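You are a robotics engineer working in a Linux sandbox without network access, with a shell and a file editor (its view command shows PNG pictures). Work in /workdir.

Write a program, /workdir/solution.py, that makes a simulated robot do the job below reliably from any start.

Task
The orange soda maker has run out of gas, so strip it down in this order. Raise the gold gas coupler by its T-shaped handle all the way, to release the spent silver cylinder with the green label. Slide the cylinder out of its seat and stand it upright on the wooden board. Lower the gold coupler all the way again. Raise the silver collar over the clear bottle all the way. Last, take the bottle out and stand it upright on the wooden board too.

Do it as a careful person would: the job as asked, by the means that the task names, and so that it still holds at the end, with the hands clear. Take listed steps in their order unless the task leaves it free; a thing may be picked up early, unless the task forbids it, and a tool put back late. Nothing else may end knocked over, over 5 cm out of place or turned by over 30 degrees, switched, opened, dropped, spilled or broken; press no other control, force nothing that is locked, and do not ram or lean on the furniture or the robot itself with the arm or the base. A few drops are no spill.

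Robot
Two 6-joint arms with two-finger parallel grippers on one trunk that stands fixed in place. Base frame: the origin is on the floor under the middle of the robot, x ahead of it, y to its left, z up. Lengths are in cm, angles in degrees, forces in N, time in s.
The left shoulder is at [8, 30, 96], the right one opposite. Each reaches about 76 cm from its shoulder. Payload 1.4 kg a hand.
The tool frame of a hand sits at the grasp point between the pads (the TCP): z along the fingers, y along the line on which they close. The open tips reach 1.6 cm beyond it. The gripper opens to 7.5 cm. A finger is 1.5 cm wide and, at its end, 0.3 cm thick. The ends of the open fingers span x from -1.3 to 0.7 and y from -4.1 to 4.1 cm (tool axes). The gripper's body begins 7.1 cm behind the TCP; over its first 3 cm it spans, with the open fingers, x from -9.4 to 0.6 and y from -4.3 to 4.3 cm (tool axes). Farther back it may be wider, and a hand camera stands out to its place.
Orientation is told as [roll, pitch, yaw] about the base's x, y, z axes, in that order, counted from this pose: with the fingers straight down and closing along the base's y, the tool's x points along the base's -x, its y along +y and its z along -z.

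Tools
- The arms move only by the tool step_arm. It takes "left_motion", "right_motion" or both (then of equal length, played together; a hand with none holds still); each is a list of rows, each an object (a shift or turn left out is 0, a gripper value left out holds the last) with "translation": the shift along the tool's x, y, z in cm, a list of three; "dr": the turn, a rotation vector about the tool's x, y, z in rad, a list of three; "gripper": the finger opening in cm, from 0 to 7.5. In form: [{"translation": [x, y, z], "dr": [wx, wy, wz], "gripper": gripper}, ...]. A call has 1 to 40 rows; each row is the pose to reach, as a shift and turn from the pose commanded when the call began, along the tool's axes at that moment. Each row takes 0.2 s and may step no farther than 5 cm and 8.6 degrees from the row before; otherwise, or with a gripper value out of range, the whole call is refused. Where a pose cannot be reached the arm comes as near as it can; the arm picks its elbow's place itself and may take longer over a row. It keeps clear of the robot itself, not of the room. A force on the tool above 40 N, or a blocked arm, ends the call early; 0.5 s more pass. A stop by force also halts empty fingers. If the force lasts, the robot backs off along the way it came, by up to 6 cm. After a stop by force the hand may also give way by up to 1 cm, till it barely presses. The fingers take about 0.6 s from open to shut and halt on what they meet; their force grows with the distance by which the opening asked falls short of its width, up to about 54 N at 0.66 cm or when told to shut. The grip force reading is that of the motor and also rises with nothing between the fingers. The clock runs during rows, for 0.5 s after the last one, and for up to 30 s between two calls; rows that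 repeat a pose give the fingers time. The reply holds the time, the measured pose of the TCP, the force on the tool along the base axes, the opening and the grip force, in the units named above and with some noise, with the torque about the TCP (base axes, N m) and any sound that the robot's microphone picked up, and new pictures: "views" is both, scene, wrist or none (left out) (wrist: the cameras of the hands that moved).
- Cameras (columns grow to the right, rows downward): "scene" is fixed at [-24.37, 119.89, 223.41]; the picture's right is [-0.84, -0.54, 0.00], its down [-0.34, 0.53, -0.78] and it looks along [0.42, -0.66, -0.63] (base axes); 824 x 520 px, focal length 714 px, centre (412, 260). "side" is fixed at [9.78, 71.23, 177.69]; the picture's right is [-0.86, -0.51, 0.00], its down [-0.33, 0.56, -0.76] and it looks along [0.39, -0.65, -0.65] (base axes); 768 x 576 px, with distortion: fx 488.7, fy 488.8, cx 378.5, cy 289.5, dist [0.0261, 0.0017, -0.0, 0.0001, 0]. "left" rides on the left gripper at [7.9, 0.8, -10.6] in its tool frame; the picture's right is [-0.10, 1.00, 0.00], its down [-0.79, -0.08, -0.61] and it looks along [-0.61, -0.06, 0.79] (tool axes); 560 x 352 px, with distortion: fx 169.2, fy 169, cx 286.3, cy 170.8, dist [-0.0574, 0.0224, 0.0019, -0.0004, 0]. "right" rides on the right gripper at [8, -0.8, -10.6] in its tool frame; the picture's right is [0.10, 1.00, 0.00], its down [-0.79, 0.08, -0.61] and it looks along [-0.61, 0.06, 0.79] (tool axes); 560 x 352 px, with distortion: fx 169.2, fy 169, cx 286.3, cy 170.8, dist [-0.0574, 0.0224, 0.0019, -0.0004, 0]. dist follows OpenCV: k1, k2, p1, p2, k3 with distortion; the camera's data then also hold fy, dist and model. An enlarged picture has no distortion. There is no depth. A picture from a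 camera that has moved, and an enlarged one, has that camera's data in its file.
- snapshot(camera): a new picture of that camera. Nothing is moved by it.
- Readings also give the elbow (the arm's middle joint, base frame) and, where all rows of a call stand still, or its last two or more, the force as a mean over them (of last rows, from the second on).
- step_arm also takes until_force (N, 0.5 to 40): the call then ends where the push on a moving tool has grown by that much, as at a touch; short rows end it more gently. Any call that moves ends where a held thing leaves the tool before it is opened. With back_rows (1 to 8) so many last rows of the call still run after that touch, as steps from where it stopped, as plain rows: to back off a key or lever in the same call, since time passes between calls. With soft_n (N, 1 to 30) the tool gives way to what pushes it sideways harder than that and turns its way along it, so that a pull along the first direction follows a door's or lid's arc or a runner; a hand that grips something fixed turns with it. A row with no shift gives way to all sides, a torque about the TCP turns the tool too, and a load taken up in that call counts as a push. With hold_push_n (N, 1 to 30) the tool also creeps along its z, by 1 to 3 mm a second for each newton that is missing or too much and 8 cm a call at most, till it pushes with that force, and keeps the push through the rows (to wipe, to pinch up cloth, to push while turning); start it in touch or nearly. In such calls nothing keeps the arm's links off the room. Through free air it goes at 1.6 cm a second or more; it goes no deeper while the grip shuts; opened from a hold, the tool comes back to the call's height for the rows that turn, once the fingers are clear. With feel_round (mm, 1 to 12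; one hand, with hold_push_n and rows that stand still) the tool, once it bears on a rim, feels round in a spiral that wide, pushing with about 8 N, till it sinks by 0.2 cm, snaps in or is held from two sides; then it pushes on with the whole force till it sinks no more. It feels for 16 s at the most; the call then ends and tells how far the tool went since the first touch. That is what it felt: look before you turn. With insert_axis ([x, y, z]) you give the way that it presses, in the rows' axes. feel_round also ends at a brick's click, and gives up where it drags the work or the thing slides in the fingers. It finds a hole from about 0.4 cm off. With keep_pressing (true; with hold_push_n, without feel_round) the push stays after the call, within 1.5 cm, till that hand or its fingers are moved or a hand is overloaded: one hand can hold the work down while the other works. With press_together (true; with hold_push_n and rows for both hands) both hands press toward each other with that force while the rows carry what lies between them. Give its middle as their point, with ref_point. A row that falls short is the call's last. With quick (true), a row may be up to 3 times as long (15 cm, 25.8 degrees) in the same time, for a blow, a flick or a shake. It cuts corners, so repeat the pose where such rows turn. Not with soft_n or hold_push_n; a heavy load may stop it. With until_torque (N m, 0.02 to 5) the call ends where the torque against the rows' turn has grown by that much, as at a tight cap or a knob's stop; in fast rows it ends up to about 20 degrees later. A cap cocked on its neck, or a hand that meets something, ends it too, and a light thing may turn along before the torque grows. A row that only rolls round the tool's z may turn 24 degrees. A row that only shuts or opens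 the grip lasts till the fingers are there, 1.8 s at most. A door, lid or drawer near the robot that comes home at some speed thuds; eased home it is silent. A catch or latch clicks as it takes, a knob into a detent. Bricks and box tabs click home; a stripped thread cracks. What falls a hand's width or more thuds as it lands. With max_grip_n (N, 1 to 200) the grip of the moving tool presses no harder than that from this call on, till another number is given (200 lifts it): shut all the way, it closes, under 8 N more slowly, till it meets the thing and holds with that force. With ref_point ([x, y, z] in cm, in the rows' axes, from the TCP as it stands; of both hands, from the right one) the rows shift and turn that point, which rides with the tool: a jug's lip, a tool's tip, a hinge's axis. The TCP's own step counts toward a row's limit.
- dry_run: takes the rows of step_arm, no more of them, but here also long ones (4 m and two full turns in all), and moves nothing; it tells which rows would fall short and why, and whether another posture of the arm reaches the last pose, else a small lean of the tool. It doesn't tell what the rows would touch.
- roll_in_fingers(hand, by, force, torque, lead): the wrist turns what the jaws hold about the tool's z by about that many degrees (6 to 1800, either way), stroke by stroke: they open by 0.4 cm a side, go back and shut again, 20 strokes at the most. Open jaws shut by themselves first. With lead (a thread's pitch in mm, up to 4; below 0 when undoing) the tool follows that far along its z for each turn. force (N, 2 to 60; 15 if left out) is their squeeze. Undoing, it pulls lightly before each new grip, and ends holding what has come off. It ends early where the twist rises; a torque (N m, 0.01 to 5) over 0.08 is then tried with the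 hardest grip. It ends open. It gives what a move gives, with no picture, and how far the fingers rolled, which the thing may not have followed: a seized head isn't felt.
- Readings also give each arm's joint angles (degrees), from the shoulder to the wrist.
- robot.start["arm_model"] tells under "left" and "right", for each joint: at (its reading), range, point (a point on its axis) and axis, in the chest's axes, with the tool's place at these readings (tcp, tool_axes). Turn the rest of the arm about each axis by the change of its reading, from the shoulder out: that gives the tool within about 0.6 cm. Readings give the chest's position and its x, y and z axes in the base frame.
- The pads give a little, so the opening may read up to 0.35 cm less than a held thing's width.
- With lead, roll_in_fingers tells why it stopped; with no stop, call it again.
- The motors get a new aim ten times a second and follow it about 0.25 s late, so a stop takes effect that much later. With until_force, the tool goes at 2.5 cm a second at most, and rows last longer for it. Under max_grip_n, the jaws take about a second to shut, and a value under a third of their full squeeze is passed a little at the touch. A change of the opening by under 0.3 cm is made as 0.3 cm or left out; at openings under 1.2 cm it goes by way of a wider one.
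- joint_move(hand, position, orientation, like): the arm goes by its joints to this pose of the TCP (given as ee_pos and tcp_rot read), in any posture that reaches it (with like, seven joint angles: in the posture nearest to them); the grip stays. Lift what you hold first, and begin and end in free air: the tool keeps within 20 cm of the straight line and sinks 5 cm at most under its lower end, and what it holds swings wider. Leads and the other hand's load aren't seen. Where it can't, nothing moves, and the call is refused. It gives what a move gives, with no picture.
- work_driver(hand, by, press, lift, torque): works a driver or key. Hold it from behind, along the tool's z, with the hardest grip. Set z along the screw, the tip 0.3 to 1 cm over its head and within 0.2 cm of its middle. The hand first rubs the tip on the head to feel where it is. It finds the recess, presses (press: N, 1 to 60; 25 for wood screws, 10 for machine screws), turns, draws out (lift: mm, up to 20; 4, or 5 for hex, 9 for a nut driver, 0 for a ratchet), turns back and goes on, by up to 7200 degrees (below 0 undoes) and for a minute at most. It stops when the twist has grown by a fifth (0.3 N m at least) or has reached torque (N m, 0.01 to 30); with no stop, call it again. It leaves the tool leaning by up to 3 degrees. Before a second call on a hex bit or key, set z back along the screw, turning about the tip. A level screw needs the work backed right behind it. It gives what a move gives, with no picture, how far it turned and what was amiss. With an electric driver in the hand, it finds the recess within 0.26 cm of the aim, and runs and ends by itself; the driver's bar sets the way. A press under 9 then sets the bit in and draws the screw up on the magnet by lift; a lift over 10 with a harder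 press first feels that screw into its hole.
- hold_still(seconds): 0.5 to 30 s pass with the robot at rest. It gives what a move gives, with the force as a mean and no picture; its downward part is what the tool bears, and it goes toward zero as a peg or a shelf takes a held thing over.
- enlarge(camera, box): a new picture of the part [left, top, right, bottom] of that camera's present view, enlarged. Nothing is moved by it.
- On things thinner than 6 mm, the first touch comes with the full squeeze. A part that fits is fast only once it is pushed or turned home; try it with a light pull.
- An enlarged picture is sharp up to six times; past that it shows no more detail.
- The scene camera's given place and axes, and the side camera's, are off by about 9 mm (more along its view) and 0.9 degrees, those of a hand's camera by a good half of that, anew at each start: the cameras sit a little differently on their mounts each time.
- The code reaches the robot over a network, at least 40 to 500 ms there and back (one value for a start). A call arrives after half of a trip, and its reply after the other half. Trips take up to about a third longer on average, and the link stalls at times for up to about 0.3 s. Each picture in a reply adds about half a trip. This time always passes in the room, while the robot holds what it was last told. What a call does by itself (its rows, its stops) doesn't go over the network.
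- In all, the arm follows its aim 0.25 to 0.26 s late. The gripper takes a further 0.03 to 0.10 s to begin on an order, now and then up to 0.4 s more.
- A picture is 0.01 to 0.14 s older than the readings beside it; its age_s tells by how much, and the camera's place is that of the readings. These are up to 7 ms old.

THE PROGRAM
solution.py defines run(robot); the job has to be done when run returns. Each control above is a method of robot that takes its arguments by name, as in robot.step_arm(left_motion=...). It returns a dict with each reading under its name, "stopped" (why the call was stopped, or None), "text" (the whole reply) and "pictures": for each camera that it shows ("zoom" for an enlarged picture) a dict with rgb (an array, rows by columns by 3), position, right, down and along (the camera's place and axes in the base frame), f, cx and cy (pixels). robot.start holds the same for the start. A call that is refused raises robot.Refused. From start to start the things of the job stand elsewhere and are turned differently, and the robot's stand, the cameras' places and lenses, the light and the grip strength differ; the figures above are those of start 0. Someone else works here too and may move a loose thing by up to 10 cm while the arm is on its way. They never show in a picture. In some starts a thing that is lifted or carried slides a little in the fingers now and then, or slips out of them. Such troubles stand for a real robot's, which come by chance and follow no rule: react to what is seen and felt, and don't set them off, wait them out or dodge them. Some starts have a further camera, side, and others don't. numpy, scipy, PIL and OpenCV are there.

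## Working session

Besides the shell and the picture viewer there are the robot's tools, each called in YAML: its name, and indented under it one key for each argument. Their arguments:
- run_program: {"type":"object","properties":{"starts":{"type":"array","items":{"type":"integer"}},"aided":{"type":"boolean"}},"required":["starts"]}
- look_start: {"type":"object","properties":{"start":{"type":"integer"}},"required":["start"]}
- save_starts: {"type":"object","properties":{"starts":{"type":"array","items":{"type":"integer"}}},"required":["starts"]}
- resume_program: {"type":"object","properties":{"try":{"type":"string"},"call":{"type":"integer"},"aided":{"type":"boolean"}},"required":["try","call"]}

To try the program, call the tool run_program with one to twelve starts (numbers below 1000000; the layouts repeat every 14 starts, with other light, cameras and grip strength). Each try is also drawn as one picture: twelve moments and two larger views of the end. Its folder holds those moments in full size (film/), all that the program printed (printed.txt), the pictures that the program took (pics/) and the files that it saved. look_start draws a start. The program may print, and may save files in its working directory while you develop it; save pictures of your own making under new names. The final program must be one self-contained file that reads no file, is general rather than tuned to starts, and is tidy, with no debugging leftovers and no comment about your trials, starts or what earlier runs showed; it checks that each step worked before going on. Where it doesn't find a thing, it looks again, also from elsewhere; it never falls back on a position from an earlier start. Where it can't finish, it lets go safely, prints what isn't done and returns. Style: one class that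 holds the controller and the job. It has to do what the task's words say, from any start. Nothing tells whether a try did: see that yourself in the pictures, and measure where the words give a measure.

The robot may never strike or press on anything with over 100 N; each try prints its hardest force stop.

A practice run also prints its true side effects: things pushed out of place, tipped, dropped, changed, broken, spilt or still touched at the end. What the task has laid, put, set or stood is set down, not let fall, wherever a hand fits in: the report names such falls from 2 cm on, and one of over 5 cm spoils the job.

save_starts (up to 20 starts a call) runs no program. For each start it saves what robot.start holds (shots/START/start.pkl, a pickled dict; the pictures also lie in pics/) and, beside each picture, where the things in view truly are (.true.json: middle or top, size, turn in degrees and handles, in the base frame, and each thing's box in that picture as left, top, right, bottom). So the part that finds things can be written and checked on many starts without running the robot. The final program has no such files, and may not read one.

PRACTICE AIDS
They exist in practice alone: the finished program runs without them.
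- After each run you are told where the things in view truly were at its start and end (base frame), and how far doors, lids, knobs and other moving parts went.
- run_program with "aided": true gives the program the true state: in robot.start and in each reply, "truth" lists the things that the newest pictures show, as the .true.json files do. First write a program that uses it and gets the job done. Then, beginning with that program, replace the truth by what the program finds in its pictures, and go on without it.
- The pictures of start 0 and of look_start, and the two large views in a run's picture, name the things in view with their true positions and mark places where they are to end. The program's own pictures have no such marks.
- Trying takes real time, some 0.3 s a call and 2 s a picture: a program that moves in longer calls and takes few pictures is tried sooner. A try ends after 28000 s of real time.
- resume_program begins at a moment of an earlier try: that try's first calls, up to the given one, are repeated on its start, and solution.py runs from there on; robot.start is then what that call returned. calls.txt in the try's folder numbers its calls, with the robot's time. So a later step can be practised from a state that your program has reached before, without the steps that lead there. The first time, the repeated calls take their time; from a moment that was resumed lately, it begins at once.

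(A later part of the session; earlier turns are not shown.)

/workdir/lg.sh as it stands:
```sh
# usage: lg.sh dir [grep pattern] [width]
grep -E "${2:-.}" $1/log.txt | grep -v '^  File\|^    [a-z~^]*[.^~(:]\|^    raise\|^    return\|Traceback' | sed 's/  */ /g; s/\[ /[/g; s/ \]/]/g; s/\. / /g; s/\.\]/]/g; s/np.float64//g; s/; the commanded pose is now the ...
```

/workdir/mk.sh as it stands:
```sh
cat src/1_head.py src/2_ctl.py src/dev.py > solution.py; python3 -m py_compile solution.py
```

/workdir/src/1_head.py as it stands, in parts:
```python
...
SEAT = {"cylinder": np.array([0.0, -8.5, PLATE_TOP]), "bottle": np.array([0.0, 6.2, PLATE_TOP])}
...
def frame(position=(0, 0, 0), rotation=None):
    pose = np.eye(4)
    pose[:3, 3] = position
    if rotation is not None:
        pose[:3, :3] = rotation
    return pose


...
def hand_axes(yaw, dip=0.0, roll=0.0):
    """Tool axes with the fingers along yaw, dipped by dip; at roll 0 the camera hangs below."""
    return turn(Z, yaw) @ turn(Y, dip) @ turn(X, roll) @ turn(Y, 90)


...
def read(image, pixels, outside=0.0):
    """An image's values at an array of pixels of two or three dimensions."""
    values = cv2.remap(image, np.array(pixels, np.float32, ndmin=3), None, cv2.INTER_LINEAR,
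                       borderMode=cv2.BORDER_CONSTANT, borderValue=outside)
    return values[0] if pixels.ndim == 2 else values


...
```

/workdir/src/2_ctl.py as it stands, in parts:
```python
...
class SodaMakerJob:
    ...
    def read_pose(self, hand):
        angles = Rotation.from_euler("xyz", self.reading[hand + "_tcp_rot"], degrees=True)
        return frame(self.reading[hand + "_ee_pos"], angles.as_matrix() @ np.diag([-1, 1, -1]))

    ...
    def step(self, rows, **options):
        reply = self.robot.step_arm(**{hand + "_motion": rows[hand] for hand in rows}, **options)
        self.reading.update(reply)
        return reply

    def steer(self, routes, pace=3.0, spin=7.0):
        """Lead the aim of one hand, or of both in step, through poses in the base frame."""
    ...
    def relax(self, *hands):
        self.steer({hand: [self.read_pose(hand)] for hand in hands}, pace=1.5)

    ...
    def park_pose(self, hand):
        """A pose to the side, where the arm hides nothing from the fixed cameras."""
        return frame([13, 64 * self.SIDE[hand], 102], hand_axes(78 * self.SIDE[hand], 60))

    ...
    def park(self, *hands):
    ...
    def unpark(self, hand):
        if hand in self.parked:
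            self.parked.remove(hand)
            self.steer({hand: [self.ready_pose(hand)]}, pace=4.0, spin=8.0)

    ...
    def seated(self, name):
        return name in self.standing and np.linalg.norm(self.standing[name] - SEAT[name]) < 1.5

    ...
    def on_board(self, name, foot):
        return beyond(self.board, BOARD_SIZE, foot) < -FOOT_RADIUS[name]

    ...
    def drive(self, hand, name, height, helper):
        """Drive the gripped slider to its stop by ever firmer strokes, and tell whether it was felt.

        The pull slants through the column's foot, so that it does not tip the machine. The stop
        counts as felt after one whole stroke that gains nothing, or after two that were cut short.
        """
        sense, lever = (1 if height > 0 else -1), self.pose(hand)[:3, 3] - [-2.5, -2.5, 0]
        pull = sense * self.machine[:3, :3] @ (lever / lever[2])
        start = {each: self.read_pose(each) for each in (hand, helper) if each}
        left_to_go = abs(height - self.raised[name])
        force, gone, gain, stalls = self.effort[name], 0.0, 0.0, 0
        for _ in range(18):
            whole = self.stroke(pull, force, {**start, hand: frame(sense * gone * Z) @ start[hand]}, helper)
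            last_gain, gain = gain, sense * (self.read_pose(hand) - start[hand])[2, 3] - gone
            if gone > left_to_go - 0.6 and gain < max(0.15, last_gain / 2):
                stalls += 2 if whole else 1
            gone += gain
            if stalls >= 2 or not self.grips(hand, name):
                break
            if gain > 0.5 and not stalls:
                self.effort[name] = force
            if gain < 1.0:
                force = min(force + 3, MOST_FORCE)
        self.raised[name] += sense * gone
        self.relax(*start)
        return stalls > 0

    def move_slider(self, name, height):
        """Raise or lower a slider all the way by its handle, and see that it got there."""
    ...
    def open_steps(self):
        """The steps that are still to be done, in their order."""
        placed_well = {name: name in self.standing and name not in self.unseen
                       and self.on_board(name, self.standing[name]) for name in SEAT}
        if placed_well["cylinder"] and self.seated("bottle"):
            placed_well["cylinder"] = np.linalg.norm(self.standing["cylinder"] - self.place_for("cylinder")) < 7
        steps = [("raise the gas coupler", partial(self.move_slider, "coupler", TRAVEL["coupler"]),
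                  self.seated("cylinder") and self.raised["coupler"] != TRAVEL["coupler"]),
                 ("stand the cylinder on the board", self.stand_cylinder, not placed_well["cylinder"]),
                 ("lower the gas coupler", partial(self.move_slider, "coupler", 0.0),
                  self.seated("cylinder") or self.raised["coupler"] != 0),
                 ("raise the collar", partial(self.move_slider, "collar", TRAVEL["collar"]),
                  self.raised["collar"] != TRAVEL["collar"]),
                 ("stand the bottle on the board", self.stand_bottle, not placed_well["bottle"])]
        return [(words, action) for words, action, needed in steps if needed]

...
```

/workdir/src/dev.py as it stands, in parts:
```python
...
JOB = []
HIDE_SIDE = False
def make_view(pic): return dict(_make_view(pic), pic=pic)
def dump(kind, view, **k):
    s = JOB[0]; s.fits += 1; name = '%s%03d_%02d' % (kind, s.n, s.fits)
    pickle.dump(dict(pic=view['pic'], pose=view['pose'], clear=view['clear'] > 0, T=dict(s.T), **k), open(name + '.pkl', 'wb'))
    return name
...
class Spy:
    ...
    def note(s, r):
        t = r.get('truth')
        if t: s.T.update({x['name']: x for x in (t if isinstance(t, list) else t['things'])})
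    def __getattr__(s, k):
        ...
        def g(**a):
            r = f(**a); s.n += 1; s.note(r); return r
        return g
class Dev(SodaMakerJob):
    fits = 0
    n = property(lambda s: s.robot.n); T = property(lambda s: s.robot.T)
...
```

```bash
cd /workdir && sh lg.sh runs/026_start11 . 200 | awk '/>> stand_bottle/{f=1} f' | grep '^[0-9]* [0-9]*s l\|>>\|!!' | sed 's/| m.*col /| col /; s/cyl\[.*\]t[0-9]* bot/bot/' | cut -c1-150 | head -30; echo; sh lg.sh runs/035_start59 . 300 | awk '/>> stand_bottle/{f=1} f' | grep '^[0-9]* [0-9]*s l\|>>\|!!\|thing' | sed 's/| m.*col /| col /; s/cyl\[.*\]t[0-9]* bot/bot/; s/!! stopped.*|/!! |/' | cut -c1-150 | sed -n 10,50p
```

```text
>> stand_bottle @241
242 419s l n13 [-35.5 38.9 21.2] [-14 36 4] lag [0.1 0 0.1] F[0 2 1] w7.50 | col 0.0 bot[0.6 6.3 1.5]t0
243 422s l n10 [-21.1 15.3 19.7] [-28 26 0] lag [0.2 -0.3 0.3] F[-5 4 -6] w7.50 | col 0.0 bot[0.6 6.3 1.5]t0
244 423s l n1 [-21.1 15.3 19.8] [-28 26 0] lag [0.1 -0.2 0.2] F[-4 2 -2] w7.50 | col 0.0 bot[0.6 6.3 1.5]t0
>> pick left bottle -10 @244
>> grasp left bottle @244
245 424s l n1 [-21.1 16.4 21.3] [-29 28 0] lag [0 -0.2 0.2] F[-2 1 -2] w6.01 | col 0.0 bot[0.6 6.3 1.5]t0
246 426s l n7 [-13 8.5 24.6] [-10 -12 0] lag [0.2 -0.2 -0.1] F[-4 2 0] w6.01 | col 0.0 bot[0.6 6.3 1.5]t0
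247 427s l n1 [-12.8 8.5 24.4] [-10 -12 0] lag [0.1 -0.3 -0.1] F[1 0 1] w6.01 | col 0.0 bot[0.6 6.3 1.5]t0
248 428s l n1 [-12.8 8.5 24.5] [-10 -12 0] lag [0.1 -0.2 -0.2] F[0 0 1] w6.01 | col 0.0 bot[0.6 6.3 1.5]t0
249 430s l n3 [-6.5 7.6 23.7] [-10 -12 0] lag [0.3 -0.1 -0.3] F[-9 4 -2] w6.01 | col 0.0 bot[0.6 6.3 1.5]t0
250 430s l n1 [-6.3 7.7 23.5] [-10 -12 0] lag [0.4 -0.1 -0.2] F[-4 2 -1] w6.01 | col 0.0 bot[0.6 6.3 1.5]t0
251 431s l n1 [-6.3 7.7 23.5] [-10 -12 0] lag [0.3 -0.1 -0.2] F[-4 1 0] w6.01 | col 0.0 bot[0.6 6.3 1.5]t0
252 433s l n2 [-4.1 7.3 23.5] [-10 -12 0] lag [0.3 -0.1 -0.3] F[-8 4 -1] w6.01 | col 0.0 bot[0.6 6.3 1.5]t0
253 434s l n5 [0 6.3 22.8] [-10 -12 0] lag [0.4 0.1 -0.3] F[-6 3 0] w6.01 | col 0.0 bot[0.6 6.3 1.5]t0
254 436s l n1 [0.1 6.4 22.8] [-10 -12 0] lag [0.3 0.1 -0.4] F[-5 3 -1] w4.19 | col 0.01 bot[0.6 6.2 1.7]t1
255 437s l n1 [0.1 6.4 22.8] [-10 -12 0] lag [0.3 0.1 -0.4] F[-5 2 0] w4.19 | col 0.01 bot[0.6 6.2 1.7]t1
256 438s l n2 [0.2 6.3 23] [-10 -10 0] lag [0.2 0.1 1.1] F[-7 4 -4] w4.19 | col 0.01 bot[0.5 6.2 1.8]t2
257 439s l n2 [0.3 6.3 23.5] [-10 -10 0] lag [0 0.2 2.2] F[-6 2 -5] w4.19 | col 0.01 bot[0.6 6.2 2.2]t2
258 440s l n2 [0.3 6.3 23.9] [-10 -11 0] lag [-0.2 0.2 2.9] F[-4 2 -4] w4.19 | col 0.01 bot[0.8 6.2 2.5]t2
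259 441s l n1 [0.3 6.3 24.2] [-10 -12 0] lag [-0.4 0.2 3.2] F[3 -2 -4] w4.19 | col 0.01 bot[0.8 6.2 2.8]t1
>> carry left [-3.5 24.6 2.2] -7.3 @259
260 448s l n29 [-3.7 24.5 23.2] [-8 -11 0] lag [0.2 0.1 -0.3] F[-3 0 1] w4.19 | col 0.67 bot[-3.5 24.3 2.2]t1
>> release left @262
263 449s l n1 [-3.7 24.5 23.2] [-8 -11 0] lag [0.2 0.1 -0.3] F[-2 0 0] w4.19 | col 0.67 bot[-3.5 24.3 2.2]t1
264 451s l n3 [-3.9 24.5 23.2] [-8 -12 0] lag [-0.1 0.1 -0.7] F[2 0 2] w4.19 | col 0.67 bot[-3.6 24.3 2.2]t1
265 452s l n1 [-3.9 24.5 23.2] [-8 -12 0] lag [0 0 -0] F[0 -1 0] w4.19 | col 0.67 bot[-3.6 24.3 2.2]t1
266 452s l n1 [-3.9 24.5 23.2] [-8 -12 0] lag [0 0 -0] F[1 -2 0] w7.48 | col 0.67 bot[-3.6 24.5 2.2]t0
267 455s l n8 [-14.6 25.9 24.9] [-8 -13 -1] lag [-0.2 0 -0.5] F[4 0 1] w7.48 | col 0.67 bot[-3.6 24.5 2.2]t0
268 460s l n24 [-52.2 68 11.2] [80 58 0] lag [-0.1 0.4 -0] F[-1 -6 -4] w7.48 | col 0.67 bot[-3.6 24.5 2.2]t0

181 404s l n2 [-6.7 7.2 23.9] [-10 -12 0] lag [0.4 -0.1 0.1] F[-6 4 -1] w5.98 | col 0.01 bot[-0.1 6.2 1.5]t0
182 405s l n1 [-6.7 7.2 23.9] [-10 -12 0] lag [0.4 -0.1 0.1] F[-4 3 0] w5.98 | col 0.01 bot[-0.1 6.2 1.5]t0
183 406s l n2 [-4.1 6.9 23.7] [-10 -13 0] lag [0.4 -0 -0.3] F[-8 5 -2] w5.98 | col 0.01 bot[-0.1 6.2 1.5]t0
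184 408s l n5 [0 6.3 23] [-10 -12 0] lag [0.3 -0.1 -0.5] F[-7 4 0] w5.98 | col 0.01 bot[-0.1 6.2 1.5]t0
185 410s l n1 [0.1 6.2 22.9] [-10 -12 0] lag [0.2 -0.1 -0.4] F[-5 2 0] w4.10 | col 0.01 bot[-0.1 6.2 1.7]t0
186 411s l n1 [0.1 6.2 22.9] [-10 -12 0] lag [0.2 -0.1 -0.4] F[-5 2 0] w4.10 | col 0.01 bot[-0.1 6.2 1.7]t0
187 415s l n11 [-4.5 8.8 25.2] [-10 -13 -1] lag [-0.3 0.2 1.2] F[-1 1 -2] w0.61 !! | col 0.01 bot[-3.6 8.5 1.5]t0
!! setback in hop stopped in row 11 (left hand): the held thing left the tool
!! setback in stand_bottle stopped in row 11 (left hand): the held thing left the tool
>> put_down left @187
188 416s l n1 [-4.4 8.9 25.1] [-10 -13 0] lag [-0 -0 0] F[0 0 0] w0.00 | col 0.01 bot[-3.6 8.5 1.5]t0
189 418s l n1 [-4.5 8.9 25.1] [-10 -13 0] lag [-0 -0 0] F[0 0 -2] w7.49 | col 0.01 bot[-3.6 8.5 1.5]t0
190 420s l n8 [-15 10.8 25.9] [-10 -13 -1] lag [-0.3 0 0.3] F[6 -3 1] w7.49 | col 0.01 bot[-3.6 8.5 1.5]t0
191 427s l n28 [-51.1 71.6 10.3] [77 59 1] lag [0.1 0.4 0.2] F[0 -3 -1] w7.49 | col 0.01 bot[-3.6 8.5 1.5]t0
>> survey @192
 thing194_74 bottle at [-3.7 8.4 1.6] q0.85 true [-3.6 8.5 1.5] 0.6s
 thing194_76 cylinder at [3.7 38 2.2] q0.72 true [3.3 38.4 2.2] 0.5s
>> stand_bottle @194
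195 434s l n13 [-34.9 43.1 21.1] [-16 37 4] lag [0 -0 0.4] F[0 -4 -5] w7.49 | col 0.01 bot[-3.6 8.5 1.5]t0
196 437s l n11 [-21.4 15.1 20.2] [-28 25 0] lag [0.4 -0.2 0.2] F[1 1 1] w7.49 | col 0.01 bot[-3.6 8.5 1.5]t0
197 438s l n1 [-21.4 15.1 20.2] [-28 25 1] lag [0.4 -0.1 0.1] F[-1 2 0] w7.49 | col 0.01 bot[-3.6 8.5 1.5]t0
>> pick left bottle -10 @197
>> grasp left bottle @197
198 440s l n1 [-21.2 15.1 20.1] [-29 24 0] lag [0.4 -0.1 0] F[-1 0 0] w6.01 | col 0.01 bot[-3.6 8.5 1.5]t0
199 442s l n6 [-16.2 10.7 25] [-10 -12 -1] lag [0 -0.1 -0.6] F[0 1 3] w6.01 | col 0.01 bot[-3.6 8.5 1.5]t0
200 443s l n1 [-16.2 10.7 25] [-10 -12 -1] lag [0.1 -0.1 -0.6] F[0 1 2] w6.01 | col 0.01 bot[-3.6 8.5 1.5]t0
201 445s l n2 [-10.2 9.8 22.9] [-10 -11 1] lag [0.2 -0.2 0.1] F[-5 4 -1] w6.01 | col 0.01 bot[-3.6 8.5 1.5]t0
202 446s l n1 [-10.1 9.6 23.6] [-10 -12 0] lag [0.2 -0.1 0.1] F[-3 0 0] w6.01 | col 0.01 bot[-3.6 8.5 1.5]t0
203 447s l n1 [-10.1 9.6 23.6] [-10 -12 0] lag [0.2 -0.1 0.1] F[-2 2 0] w6.01 | col 0.01 bot[-3.6 8.5 1.5]t0
204 448s l n2 [-7.9 9.4 23.7] [-10 -13 0] lag [0.3 -0.1 -0.2] F[-6 4 -1] w6.01 | col 0.01 bot[-3.6 8.5 1.5]t0
205 450s l n5 [-3.7 8.6 22.9] [-10 -12 0] lag [0.3 -0.1 -0.4] F[-5 4 -3] w6.01 | col 0.01 bot[-3.6 8.5 1.5]t0
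206 452s l n1 [-3.6 8.6 23] [-10 -12 0] lag [0.2 -0.1 -0.4] F[-4 3 0] w4.03 | col 0.01 bot[-3.6 8.5 1.7]t0
207 453s l n1 [-3.6 8.6 23] [-10 -12 0] lag [0.2 -0.1 -0.4] F[-3 1 -1] w4.03 | col 0.01 bot[-3.6 8.5 1.7]t0
208 457s l n11 [-4 8.7 23.8] [-10 -11 1] lag [-0.3 0.2 2.9] F[0 -1 -5] w4.03 | col 0.02 bot[-4.2 8.8 2.3]t2
209 458s l n3 [-4 8.7 25.1] [-10 -11 0] lag [-0.3 0.2 2.6] F[-1 1 -5] w4.03 | col 0.02 bot[-4.2 8.8 3.7]t1
210 460s l n3 [-4.1 8.9 24.5] [-10 -12 0] lag [-0.3 0.1 1.2] F[3 -2 2] w4.03 | col 0.02 bot[-4.2 8.8 3.2]t0
>> carry left [-6.6 26.9 2.2] -11.8 @210
211 466s l n26 [-6.6 26.8 23.3] [-12 -12 0] lag [0.2 0.1 -0.4] F[-4 1 0] w4.03 | col 0.02 bot[-6.8 26.9 2.2]t0
>> release left @213
214 468s l n1 [-6.5 26.9 23.3] [-12 -12 0] lag [0.2 0 -0.4] F[-2 0 0] w4.03 | col 0.02 bot[-6.8 26.9 2.2]t0
215 470s l n3 [-6.5 27 23.3] [-12 -12 0] lag [0 0 -0.8] F[0 -1 2] w4.03 | col 0.02 bot[-6.8 26.9 2.2]t0
```

```bash
cd /workdir && python3 - <<'EOF'
c=open('src/2_ctl.py').read()
c=c.replace('''        self.relax(*start)
        return stalls > 0
''','''        self.relax(*start)
        self.steer({hand: [frame(0.4 * sense * Z) @ self.aim[hand]]})  # the opened fingers must not brush it back
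        return stalls > 0
''')
c=c.replace('''        placed_well = {name: name in self.standing and name not in self.unseen
                       and self.on_board(name, self.standing[name]) for name in SEAT}
''','''        placed_well = {name: name in self.standing and name not in self.unseen and not self.seated(name)
                       and self.on_board(name, self.standing[name]) for name in SEAT}
''')
open('src/2_ctl.py','w').write(c)
d=open('src/dev.py').read()
d=d.replace("HIDE_SIDE = False\n","HIDE_SIDE = False\nBLIND = True\n")
d=d.replace("r = f(**a); s.n += 1; s.note(r); return r","r = f(**a); s.n += 1; s.note(r)\n            if BLIND and k in ('snapshot', 'enlarge'):\n                for p in r['pictures'].values(): p['rgb'] = p['rgb'] * 0 + 90\n            return r")
open('src/dev.py','w').write(d)
EOF
sh mk.sh; python3 -c "import solution"
```

```text
(no output)
```

run_program:
  starts: [0,1,4]
  aided: true

```text
start 0: the program ran to its end; ended at 817 s after 285 calls; force stops 0; side effects: none; picture: runs/036_start0/film.png
truly, at the start (base frame, cm): gas coupler middle [60.7, -12.5, 121.3], slid to -0.0 (shut 0.0, open 5.2); gas cylinder middle [63.0, -12.5, 106.2], turned 180.0 degrees; wooden board middle [61.5, 29.6, 92.1], turned 94.0 degrees; soda maker collar middle [63.0, 3.4, 116.6], slid to 4.5 (shut 0.0, open 4.5); soda bottle middle [63.0, 2.2, 103.8], turned 180.0 degrees; dish cloth middle [58.2, -48.2, 91.1], its own corners [[48.8, -38.4, 91.1], [48.3, -57.1, 91.1], [67.1, -57.7, 91.1], [67.6, -39.1, 91.1]], 100% lying open; cutlery drawer middle [70.7, 28.0, 77.1], slid to 0.0 (shut 0.0, open 41.0); candle drawer middle [70.4, -37.0, 76.9], slid to 0.0 (shut 0.0, open 41.0); ice drawer middle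 [73.0, -38.0, 95.5], slid to 0.0 (shut 0.0, open 14.0); ice button middle [67.5, -32.0, 113.0], slid to -0.0 (shut 0.0, open 0.2); milk jug middle [65.3, 57.1, 96.0], turned -80.0 degrees; soda maker middle [63.0, -4.0, 109.5], turned 180.0 degrees; wrapping drawer middle [70.7, 28.0, 61.2], slid to 0.0 (shut 0.0, open 41.0); ice maker middle [84.0, -38.0, 104.5], turned -90.0 degrees
truly, at the end (base frame, cm): gas coupler middle [60.7, -13.5, 126.4], slid to 5.2 (shut 0.0, open 5.2); gas cylinder middle [66.6, 33.6, 106.8], turned -157.0 degrees; wooden board middle [61.5, 29.6, 92.1], turned 94.0 degrees; soda maker collar middle [63.3, 2.4, 116.6], slid to 4.5 (shut 0.0, open 4.5); soda bottle middle [63.3, 1.1, 103.8], turned 179.0 degrees
truly, parts that move: gas coupler slides from 0 (shut) to 52 (open) mm: -0 at the start, -0 to 52 on the way, 52 at the end; soda maker collar slides from 0 (shut) to 45 (open) mm: 45 at the start, 45 to 45 on the way, 45 at the end; cutlery drawer slides from 0 (shut) to 410 (open) mm: 0 at the start, 0 to 0 on the way, 0 at the end; candle drawer slides from 0 (shut) to 410 (open) mm: 0 at the start, 0 to 0 on the way, 0 at the end; ice drawer slides from 0 (shut) to 140 (open) mm: 0 at the start, 0 to 0 on the way, 0 at the end; ice button slides from 0 (shut) to 2 (open) mm: -0 at the start, -0 to -0 on the way, -0 at the end; wrapping drawer slides from 0 (shut) to 410 (open) mm: 0 at the start, 0 to 0 on the way, 0 at the end; fizz button slides from 0 (shut) to 2 (open) mm: -0 at the start, -0 to -0 on the way, -0 at the end
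Setback: the left hand's camera does not see the machine where it was
Setback: the left hand's camera does not see the machine where it was
Setback: the left hand's camera does not see the machine where it was
Setback: the left hand's camera does not see the machine where it was
Setback: a pose was out of reach
Setback: the board is not to be seen
Setback: the right hand's camera does not see the machine where it was
Setback: the right hand's camera does not see the machine where it was
Setback: the right hand's camera does not see the machine where it was
Setback: the right hand's camera does not see the machine where it was
Setback: the cylinder is not to be seen standing
Setback: the cylinder is not to be seen standing
Setback: the cylinder is not to be seen standing
Not done: stand the cylinder on the board; lower the gas coupler; raise the collar; stand the bottle on the board

start 1: the program ran to its end; ended at 680 s after 203 calls; force stops 0; side effects: none; picture: runs/036_start1/film.png
truly, at the start (base frame, cm): gas coupler middle [55.7, -17.5, 121.3], slid to -0.0 (shut 0.0, open 5.2); gas cylinder middle [58.0, -17.5, 106.2], turned 180.0 degrees; wooden board middle [56.6, 26.9, 92.1], turned 179.0 degrees; soda maker collar middle [58.0, -1.6, 116.6], slid to 4.5 (shut 0.0, open 4.5); soda bottle middle [58.0, -2.8, 103.8], turned 180.0 degrees; dish cloth middle [53.2, -53.2, 91.1], its own corners [[43.8, -43.4, 91.1], [43.3, -62.1, 91.1], [62.1, -62.7, 91.1], [62.6, -44.1, 91.1]], 100% lying open; cutlery drawer middle [65.7, 23.0, 77.1], slid to 0.0 (shut 0.0, open 41.0); candle drawer middle [65.4, -42.0, 76.9], slid to 0.0 (shut 0.0, open 41.0); ice drawer middle [68.0, -43.0, 95.5], slid to 0.0 (shut 0.0, open 14.0);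 soda maker middle [58.0, -9.0, 109.5], turned 180.0 degrees; ice button middle [62.5, -37.0, 113.0], slid to -0.0 (shut 0.0, open 0.2); milk jug middle [60.3, 52.1, 96.0], turned -80.0 degrees; wrapping drawer middle [65.7, 23.0, 61.2], slid to 0.0 (shut 0.0, open 41.0)
truly, at the end (base frame, cm): gas coupler middle [56.7, -18.3, 121.3], slid to -0.0 (shut 0.0, open 5.2); gas cylinder middle [59.0, -18.4, 106.2], turned 178.0 degrees; wooden board middle [56.6, 26.9, 92.1], turned 179.0 degrees; soda maker collar middle [59.5, -2.5, 116.6], slid to 4.5 (shut 0.0, open 4.5); soda bottle middle [60.3, -4.7, 103.8], turned -147.0 degrees; dish cloth middle [53.2, -53.2, 91.1], its own corners [[43.8, -43.4, 91.1], [43.3, -62.1, 91.1], [62.1, -62.7, 91.1], [62.6, -44.1, 91.1]], 100% lying open
truly, parts that move: gas coupler slides from 0 (shut) to 52 (open) mm: -0 at the start, -0 to -0 on the way, -0 at the end; soda maker collar slides from 0 (shut) to 45 (open) mm: 45 at the start, 45 to 45 on the way, 45 at the end; cutlery drawer slides from 0 (shut) to 410 (open) mm: 0 at the start, 0 to 0 on the way, 0 at the end; candle drawer slides from 0 (shut) to 410 (open) mm: 0 at the start, 0 to 0 on the way, 0 at the end; ice drawer slides from 0 (shut) to 140 (open) mm: 0 at the start, 0 to 0 on the way, 0 at the end; ice button slides from 0 (shut) to 2 (open) mm: -0 at the start, -0 to -0 on the way, -0 at the end; wrapping drawer slides from 0 (shut) to 410 (open) mm: 0 at the start, 0 to 0 on the way, 0 at the end; fizz button slides from 0 (shut) to 2 (open) mm: -0 at the start, -0 to -0 on the way, -0 at the end
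Setback: the board is not to be seen
Setback: the left hand's camera does not see the machine where it was
Setback: the board is not to be seen
Setback: the left hand's camera does not see the machine where it was
Setback: a pose was out of reach
Setback: a pose was out of reach
Setback: the left hand's camera does not see the machine where it was
Setback: a pose was out of reach
Setback: the left hand's camera does not see the machine where it was
Setback: a pose was out of reach
Setback: a pose was out of reach
Setback: the left hand's camera does not see the machine where it was
Setback: the left hand's camera does not see the machine where it was
Setback: a pose was out of reach
Setback: the left hand's camera does not see the machine where it was
Setback: a pose was out of reach
Not done: raise the gas coupler; stand the cylinder on the board; lower the gas coupler; raise the collar; stand the bottle on the board

start 4: the program ran to its end; ended at 1029 s after 406 calls; force stops 0; side effects: none; picture: runs/036_start4/film.png
truly, at the start (base frame, cm): gas coupler middle [65.7, -12.5, 121.3], slid to -0.0 (shut 0.0, open 5.2); gas cylinder middle [68.0, -12.5, 106.2], turned 180.0 degrees; wooden board middle [67.7, 29.8, 92.1], turned 179.0 degrees; soda maker collar middle [68.0, 3.4, 116.6], slid to 4.5 (shut 0.0, open 4.5); soda bottle middle [68.0, 2.2, 103.8], turned 180.0 degrees; dish cloth middle [63.2, -48.2, 91.1], its own corners [[53.8, -38.4, 91.1], [53.3, -57.1, 91.1], [72.1, -57.7, 91.1], [72.6, -39.1, 91.1]], 100% lying open; cutlery drawer middle [75.7, 28.0, 77.1], slid to 0.0 (shut 0.0, open 41.0); candle drawer middle [75.4, -37.0, 76.9], slid to 0.0 (shut 0.0, open 41.0); ice drawer middle [78.0, -38.0, 95.5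], slid to 0.0 (shut 0.0, open 14.0); ice button middle [72.5, -32.0, 113.0], slid to -0.0 (shut 0.0, open 0.2); milk jug middle [70.3, 57.1, 96.0], turned -80.0 degrees; soda maker middle [68.0, -4.0, 109.5], turned 180.0 degrees
truly, at the end (base frame, cm): gas coupler middle [65.8, -11.8, 121.3], slid to -0.0 (shut 0.0, open 5.2); gas cylinder middle [67.2, 34.8, 106.8], turned -162.0 degrees; wooden board middle [67.7, 29.8, 92.1], turned 179.0 degrees; soda maker collar middle [68.9, 4.0, 121.1], slid to 0.01 (shut 0.0, open 4.5); soda bottle middle [60.2, 24.9, 104.4], turned -179.0 degrees
truly, parts that move: gas coupler slides from 0 (shut) to 52 (open) mm: -0 at the start, -0 to 52 on the way, -0 at the end; soda maker collar slides from 0 (shut) to 45 (open) mm: 45 at the start, -0 to 45 on the way, 0.1 at the end; cutlery drawer slides from 0 (shut) to 410 (open) mm: 0 at the start, 0 to 0 on the way, 0 at the end; candle drawer slides from 0 (shut) to 410 (open) mm: 0 at the start, 0 to 0 on the way, 0 at the end; ice drawer slides from 0 (shut) to 140 (open) mm: 0 at the start, 0 to 0 on the way, 0 at the end; ice button slides from 0 (shut) to 2 (open) mm: -0 at the start, -0 to -0 on the way, -0 at the end; fizz button slides from 0 (shut) to 2 (open) mm: -0 at the start, -0 to -0 on the way, -0 at the end; froth button slides from 0 (shut) to 2 (open) mm: -0 at the start, -0 to -0 on the way, -0 at the end
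Setback: the cylinder is not to be seen standing
Setback: the cylinder is not to be seen standing
Setback: the cylinder is not to be seen standing
Setback: the cylinder is not to be seen standing
Setback: the cylinder is not to be seen standing
Setback: the cylinder is not to be seen standing
Setback: the cylinder is not to be seen standing
Setback: the cylinder is not to be seen standing
Setback: the cylinder is not to be seen standing
Setback: the cylinder is not to be seen standing
Not done: stand the cylinder on the board
```

```bash
cd /workdir && for s in 0 1; do sh lg.sh runs/036_start$s 'machine \[|setback in (surv|move|stand)|^ +(fit|board|thing)' 120 | grep -v 'share 0.00' | head -42; echo; done
```

```text
 fit005_01 share 0.43 moved [11.5 12.7 -1.6] [-0.4 -0.1 -9.8] 0.2s
 fit005_02 share 0.42 moved [0 -1.7 0.8] [0.2 -0.1 0.8] 0.2s
 fit005_03 share 0.47 moved [-11.5 -4.6 -3.8] [0.2 -0.4 7] 0.2s
 fit005_04 share 0.44 moved [5.2 11.7 -3.2] [-0.7 -0.3 -7.3] 0.2s
 fit005_05 share 0.48 moved [-3.1 -4.5 -0.2] [0.4 -0.1 3.4] 0.2s
 fit005_06 share 0.50 moved [-11 -2.8 -1.5] [-0.2 0 7] 0.2s
 fit005_07 share 0.56 moved [2.6 0.8 0.1] [-0.3 0.2 -2.2] 0.2s
 fit005_08 share 0.56 moved [-5.1 -9.8 -0.1] [-0.5 0.2 9.8] 0.2s
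 fit005_09 share 0.50 moved [-7 -3 -0.2] [0.2 -0.2 6.5] 0.2s
 machine [71.3 -15 88.8] [-0.3 0.2 -2.6] | m[63 -4]t0 y0 cp -0.0 col 
 fit008_10 share 0.62 moved [-5.9 7.4 -0.4] [-1 -3.1 -0.5] 0.2s
 board008_11 [-3.2 37.7] 95 q0.49 true [-1.5 33.6] 94 0.2s
 fit012_12 share 0.30 moved [0.4 1.1 -1.8] [0.9 4.3 2.4] 0.3s
!! setback in move_slider the left hand's camera does not see the machine where it was
 fit017_13 share 0.42 moved [11.8 12.5 -1.3] [-0.2 -0.1 -9.8] 0.2s
 fit017_14 share 0.42 moved [-5 -1.8 -1.3] [-0.3 -0.1 2.6] 0.2s
 fit017_15 share 0.48 moved [-11 -5.9 -1.4] [0.5 -0.1 7.1] 0.2s
 fit017_16 share 0.42 moved [7.3 11.2 -1.9] [-0.2 -0.5 -8.2] 0.2s
 fit017_17 share 0.49 moved [-1.9 -4.2 0.4] [0.4 -0.1 2.9] 0.2s
 fit017_18 share 0.51 moved [-8.4 -1.3 -0.9] [0.1 -0.3 5.2] 0.2s
 fit017_19 share 0.59 moved [2.5 3.7 0.5] [-0.4 -0.2 -3.5] 0.2s
 fit017_20 share 0.61 moved [-2.5 -7.1 2.2] [0.2 0.4 5.9] 0.2s
 fit017_21 share 0.61 moved [19.1 7.8 0.9] [-0.2 -0.2 -16.9] 0.2s
 machine [73.5 -17.9 87.6] [-0.4 0 -3.1] | m[63 -4]t0 y0 cp -0.0 col 
 fit020_22 share 0.60 moved [4.3 -4 1.2] [-0 0.7 -0.1] 0.3s
 board020_23 [-5.2 58.1] 6 q0.51 true [-1.5 33.6] 94 0.1s
 fit024_24 share 0.30 moved [1.9 -0.8 -1.9] [1.2 4.9 5.8] 0.3s
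!! setback in move_slider the left hand's camera does not see the machine where it was
 fit029_25 share 0.38 moved [11.7 13.2 -1.6] [-0.3 -0.3 -10.1] 0.2s
 fit029_26 share 0.46 moved [1.4 0.2 0.5] [0.2 -0.4 -0.6] 0.3s
 fit029_27 share 0.47 moved [-11.7 -5.8 -1.7] [0.1 0.2 7.5] 0.2s
 fit029_28 share 0.38 moved [-1.4 2.9 -0.7] [-0.4 -0.1 -0.5] 0.2s
 fit029_29 share 0.47 moved [-2.1 -3.7 -0] [0.2 -0.1 2.7] 0.2s
 fit029_30 share 0.51 moved [-9.5 -2.7 -1.1] [-0.3 0 6.2] 0.2s
 fit029_31 share 0.55 moved [3 2.1 0.2] [-0 -0.2 -3.2] 0.2s
 fit029_32 share 0.57 moved [-0.7 -7.8 1.8] [0.2 0.6 5.7] 0.2s
 fit029_33 share 0.55 moved [-7.5 -0.3 0.5] [0.1 -0.2 5.8] 0.2s
 machine [74.5 -18.7 89.1] [0.1 0.7 -6.1] | m[63 -4]t0 y0 cp -0.0 col 
 fit032_34 share 0.57 moved [2.9 -5 1.7] [1.3 1.9 1.4] 0.3s
 board032_35 [-9.7 57.3] 8 q0.42 true [-1.5 33.6] 94 0.2s
 fit036_36 share 0.37 moved [9.1 1.9 -2] [-1.5 -0.8 -14.4] 0.3s
!! setback in move_slider the left hand's camera does not see the machine where it was

 fit005_01 share 0.37 moved [11.2 11.9 -2] [-0.6 -0.1 -8.6] 0.2s
 fit005_02 share 0.44 moved [-2.1 -4.7 0.9] [0.2 -0.1 2.7] 0.2s
 fit005_03 share 0.33 moved [-3.2 0.4 -0.7] [-0.2 -0.2 1.6] 0.2s
 fit005_04 share 0.49 moved [9.2 9 -0.4] [0.1 -0.3 -7.8] 0.2s
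 fit005_05 share 0.49 moved [-10.2 -4.6 -0.9] [0.1 -0.4 6.2] 0.2s
 fit005_06 share 0.50 moved [-3 2 0.2] [0.2 0.1 1.3] 0.2s
 fit005_07 share 0.50 moved [5 1.2 2.8] [0.2 0.4 -3.8] 0.2s
 fit005_08 share 0.49 moved [-6.3 -6.2 0.1] [-0.4 0.1 7.2] 0.2s
 fit005_09 share 0.44 moved [-4.7 0.9 0.3] [0.4 0.1 3.1] 0.2s
 machine [77.7 -39.4 89.9] [-0.1 0.7 16.3] | m[58 -9]t0 y0 cp -0.0 col 
 fit008_10 share 0.51 moved [2.6 -2.8 2.1] [7 2.2 -0.9] 0.3s
 board008_11 [15.6 57.8] 73 q0.31 true [-1.4 35.9] 179 0.1s
 fit013_12 share 0.26 moved [0.8 -3.3 1.1] [-3.3 -9.1 3.7] 0.2s
!! setback in survey the board is not to be seen
 fit020_13 share 0.37 moved [8.6 6 -0.4] [-0.3 0.2 -5.7] 0.2s
 fit020_14 share 0.36 moved [-3.1 -6.9 0.6] [0.4 -0 4] 0.2s
 fit020_15 share 0.45 moved [-4.3 1.6 0.6] [0.3 -0.1 2] 0.2s
 fit020_16 share 0.48 moved [5.1 6.9 0] [0.1 -0 -4.8] 0.2s
 fit020_17 share 0.39 moved [-8.8 -3.8 -2.5] [-0.4 -0 5] 0.2s
 fit020_18 share 0.47 moved [-2.9 2.6 0.2] [0.1 0.3 1.1] 0.2s
 fit020_19 share 0.49 moved [2.1 1 0.1] [-0.5 0.4 -1.7] 0.3s
 fit020_20 share 0.48 moved [-7.4 -7.8 0.2] [-0.5 0.1 8.6] 0.3s
 fit020_21 share 0.37 moved [-3.7 2.1 -0.6] [-0.4 0.1 2.1] 0.2s
 machine [68.9 -26.2 86.5] [-0.8 0.7 -1.6] | m[58 -9]t0 y0 cp -0.0 col 
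 fit023_22 share 0.50 moved [1.2 0.7 -1.1] [-1.1 0.4 -0.6] 0.3s
 board023_23 [10.2 50] 88 q0.52 true [-1.4 35.9] 179 0.2s
 fit027_24 share 0.38 moved [-3.7 2.1 -0.4] [2.7 6.4 20.3] 0.3s
!! setback in move_slider the left hand's camera does not see the machine where it was
 fit032_25 share 0.36 moved [9.8 9.4 -1.2] [-0.4 -0.3 -7.3] 0.3s
 fit032_26 share 0.39 moved [-6 -0.4 -0.2] [0.3 -0.2 2.6] 0.3s
 fit032_27 share 0.41 moved [-1.8 3.7 -0.5] [-0 -0.1 0.4] 0.2s
 fit032_28 share 0.46 moved [6.2 10.2 -1] [-0.2 -0.3 -6.5] 0.3s
 fit032_29 share 0.44 moved [-10.3 -5 -0.9] [-0.1 -0.3 6.5] 0.3s
 fit032_30 share 0.47 moved [-2 1.9 0.8] [0.5 -0.1 0.8] 0.2s
 fit032_31 share 0.44 moved [6.6 5.2 -0.1] [-0.1 0.3 -5.6] 0.2s
 fit032_32 share 0.49 moved [-4 -8.4 2.3] [0.4 0.4 7.2] 0.3s
 fit032_33 share 0.42 moved [-11.2 -3.8 0.6] [-0.2 0.4 7.8] 0.2s
 machine [69.1 -25.5 88.6] [0.2 0.6 -4] | m[58 -9]t0 y0 cp -0.0 col 
 fit035_34 share 0.52 moved [0.5 -2.5 2.1] [1 1.3 1] 0.3s
 board035_35 [-12.6 52.5] 2 q0.38 true [-1.4 35.9] 179 0.2s
 fit037_36 share 0.39 moved [-0.3 1.4 3.3] [0.1 5.4 16.6] 0.3s
 fit040_37 share 0.27 moved [-0.8 0.4 -3] [1.9 -3 -1.8] 0.3s
```

```bash
cd /workdir && sed -i 's/^BLIND = True/BLIND = False/' src/dev.py && cat src/1_head.py src/2_ctl.py > solution.py && cat >> solution.py <<'EOF'

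import pickle
def run(robot):
    s = SodaMakerJob(robot)
    s.steer({hand: [frame([30, 30 * side, 100], hand_axes(0, 90)), s.park_pose(hand)] for hand, side in s.SIDE.items()})
    s.parked = set(s.SIDE)
    out = {}
    for hand in s.SIDE:
        s.unpark(hand)
        r = s.step({hand: [{}]}, views="wrist")
        out[hand] = dict(pic=r['pictures'][hand], pose=s.read_pose(hand), mount=s.mount[hand], truth=robot.start['truth'])
        s.park(hand)
    pickle.dump(out, open('ready.pkl', 'wb'))
EOF
python3 -c "import solution"
```

```text
(no output)
```

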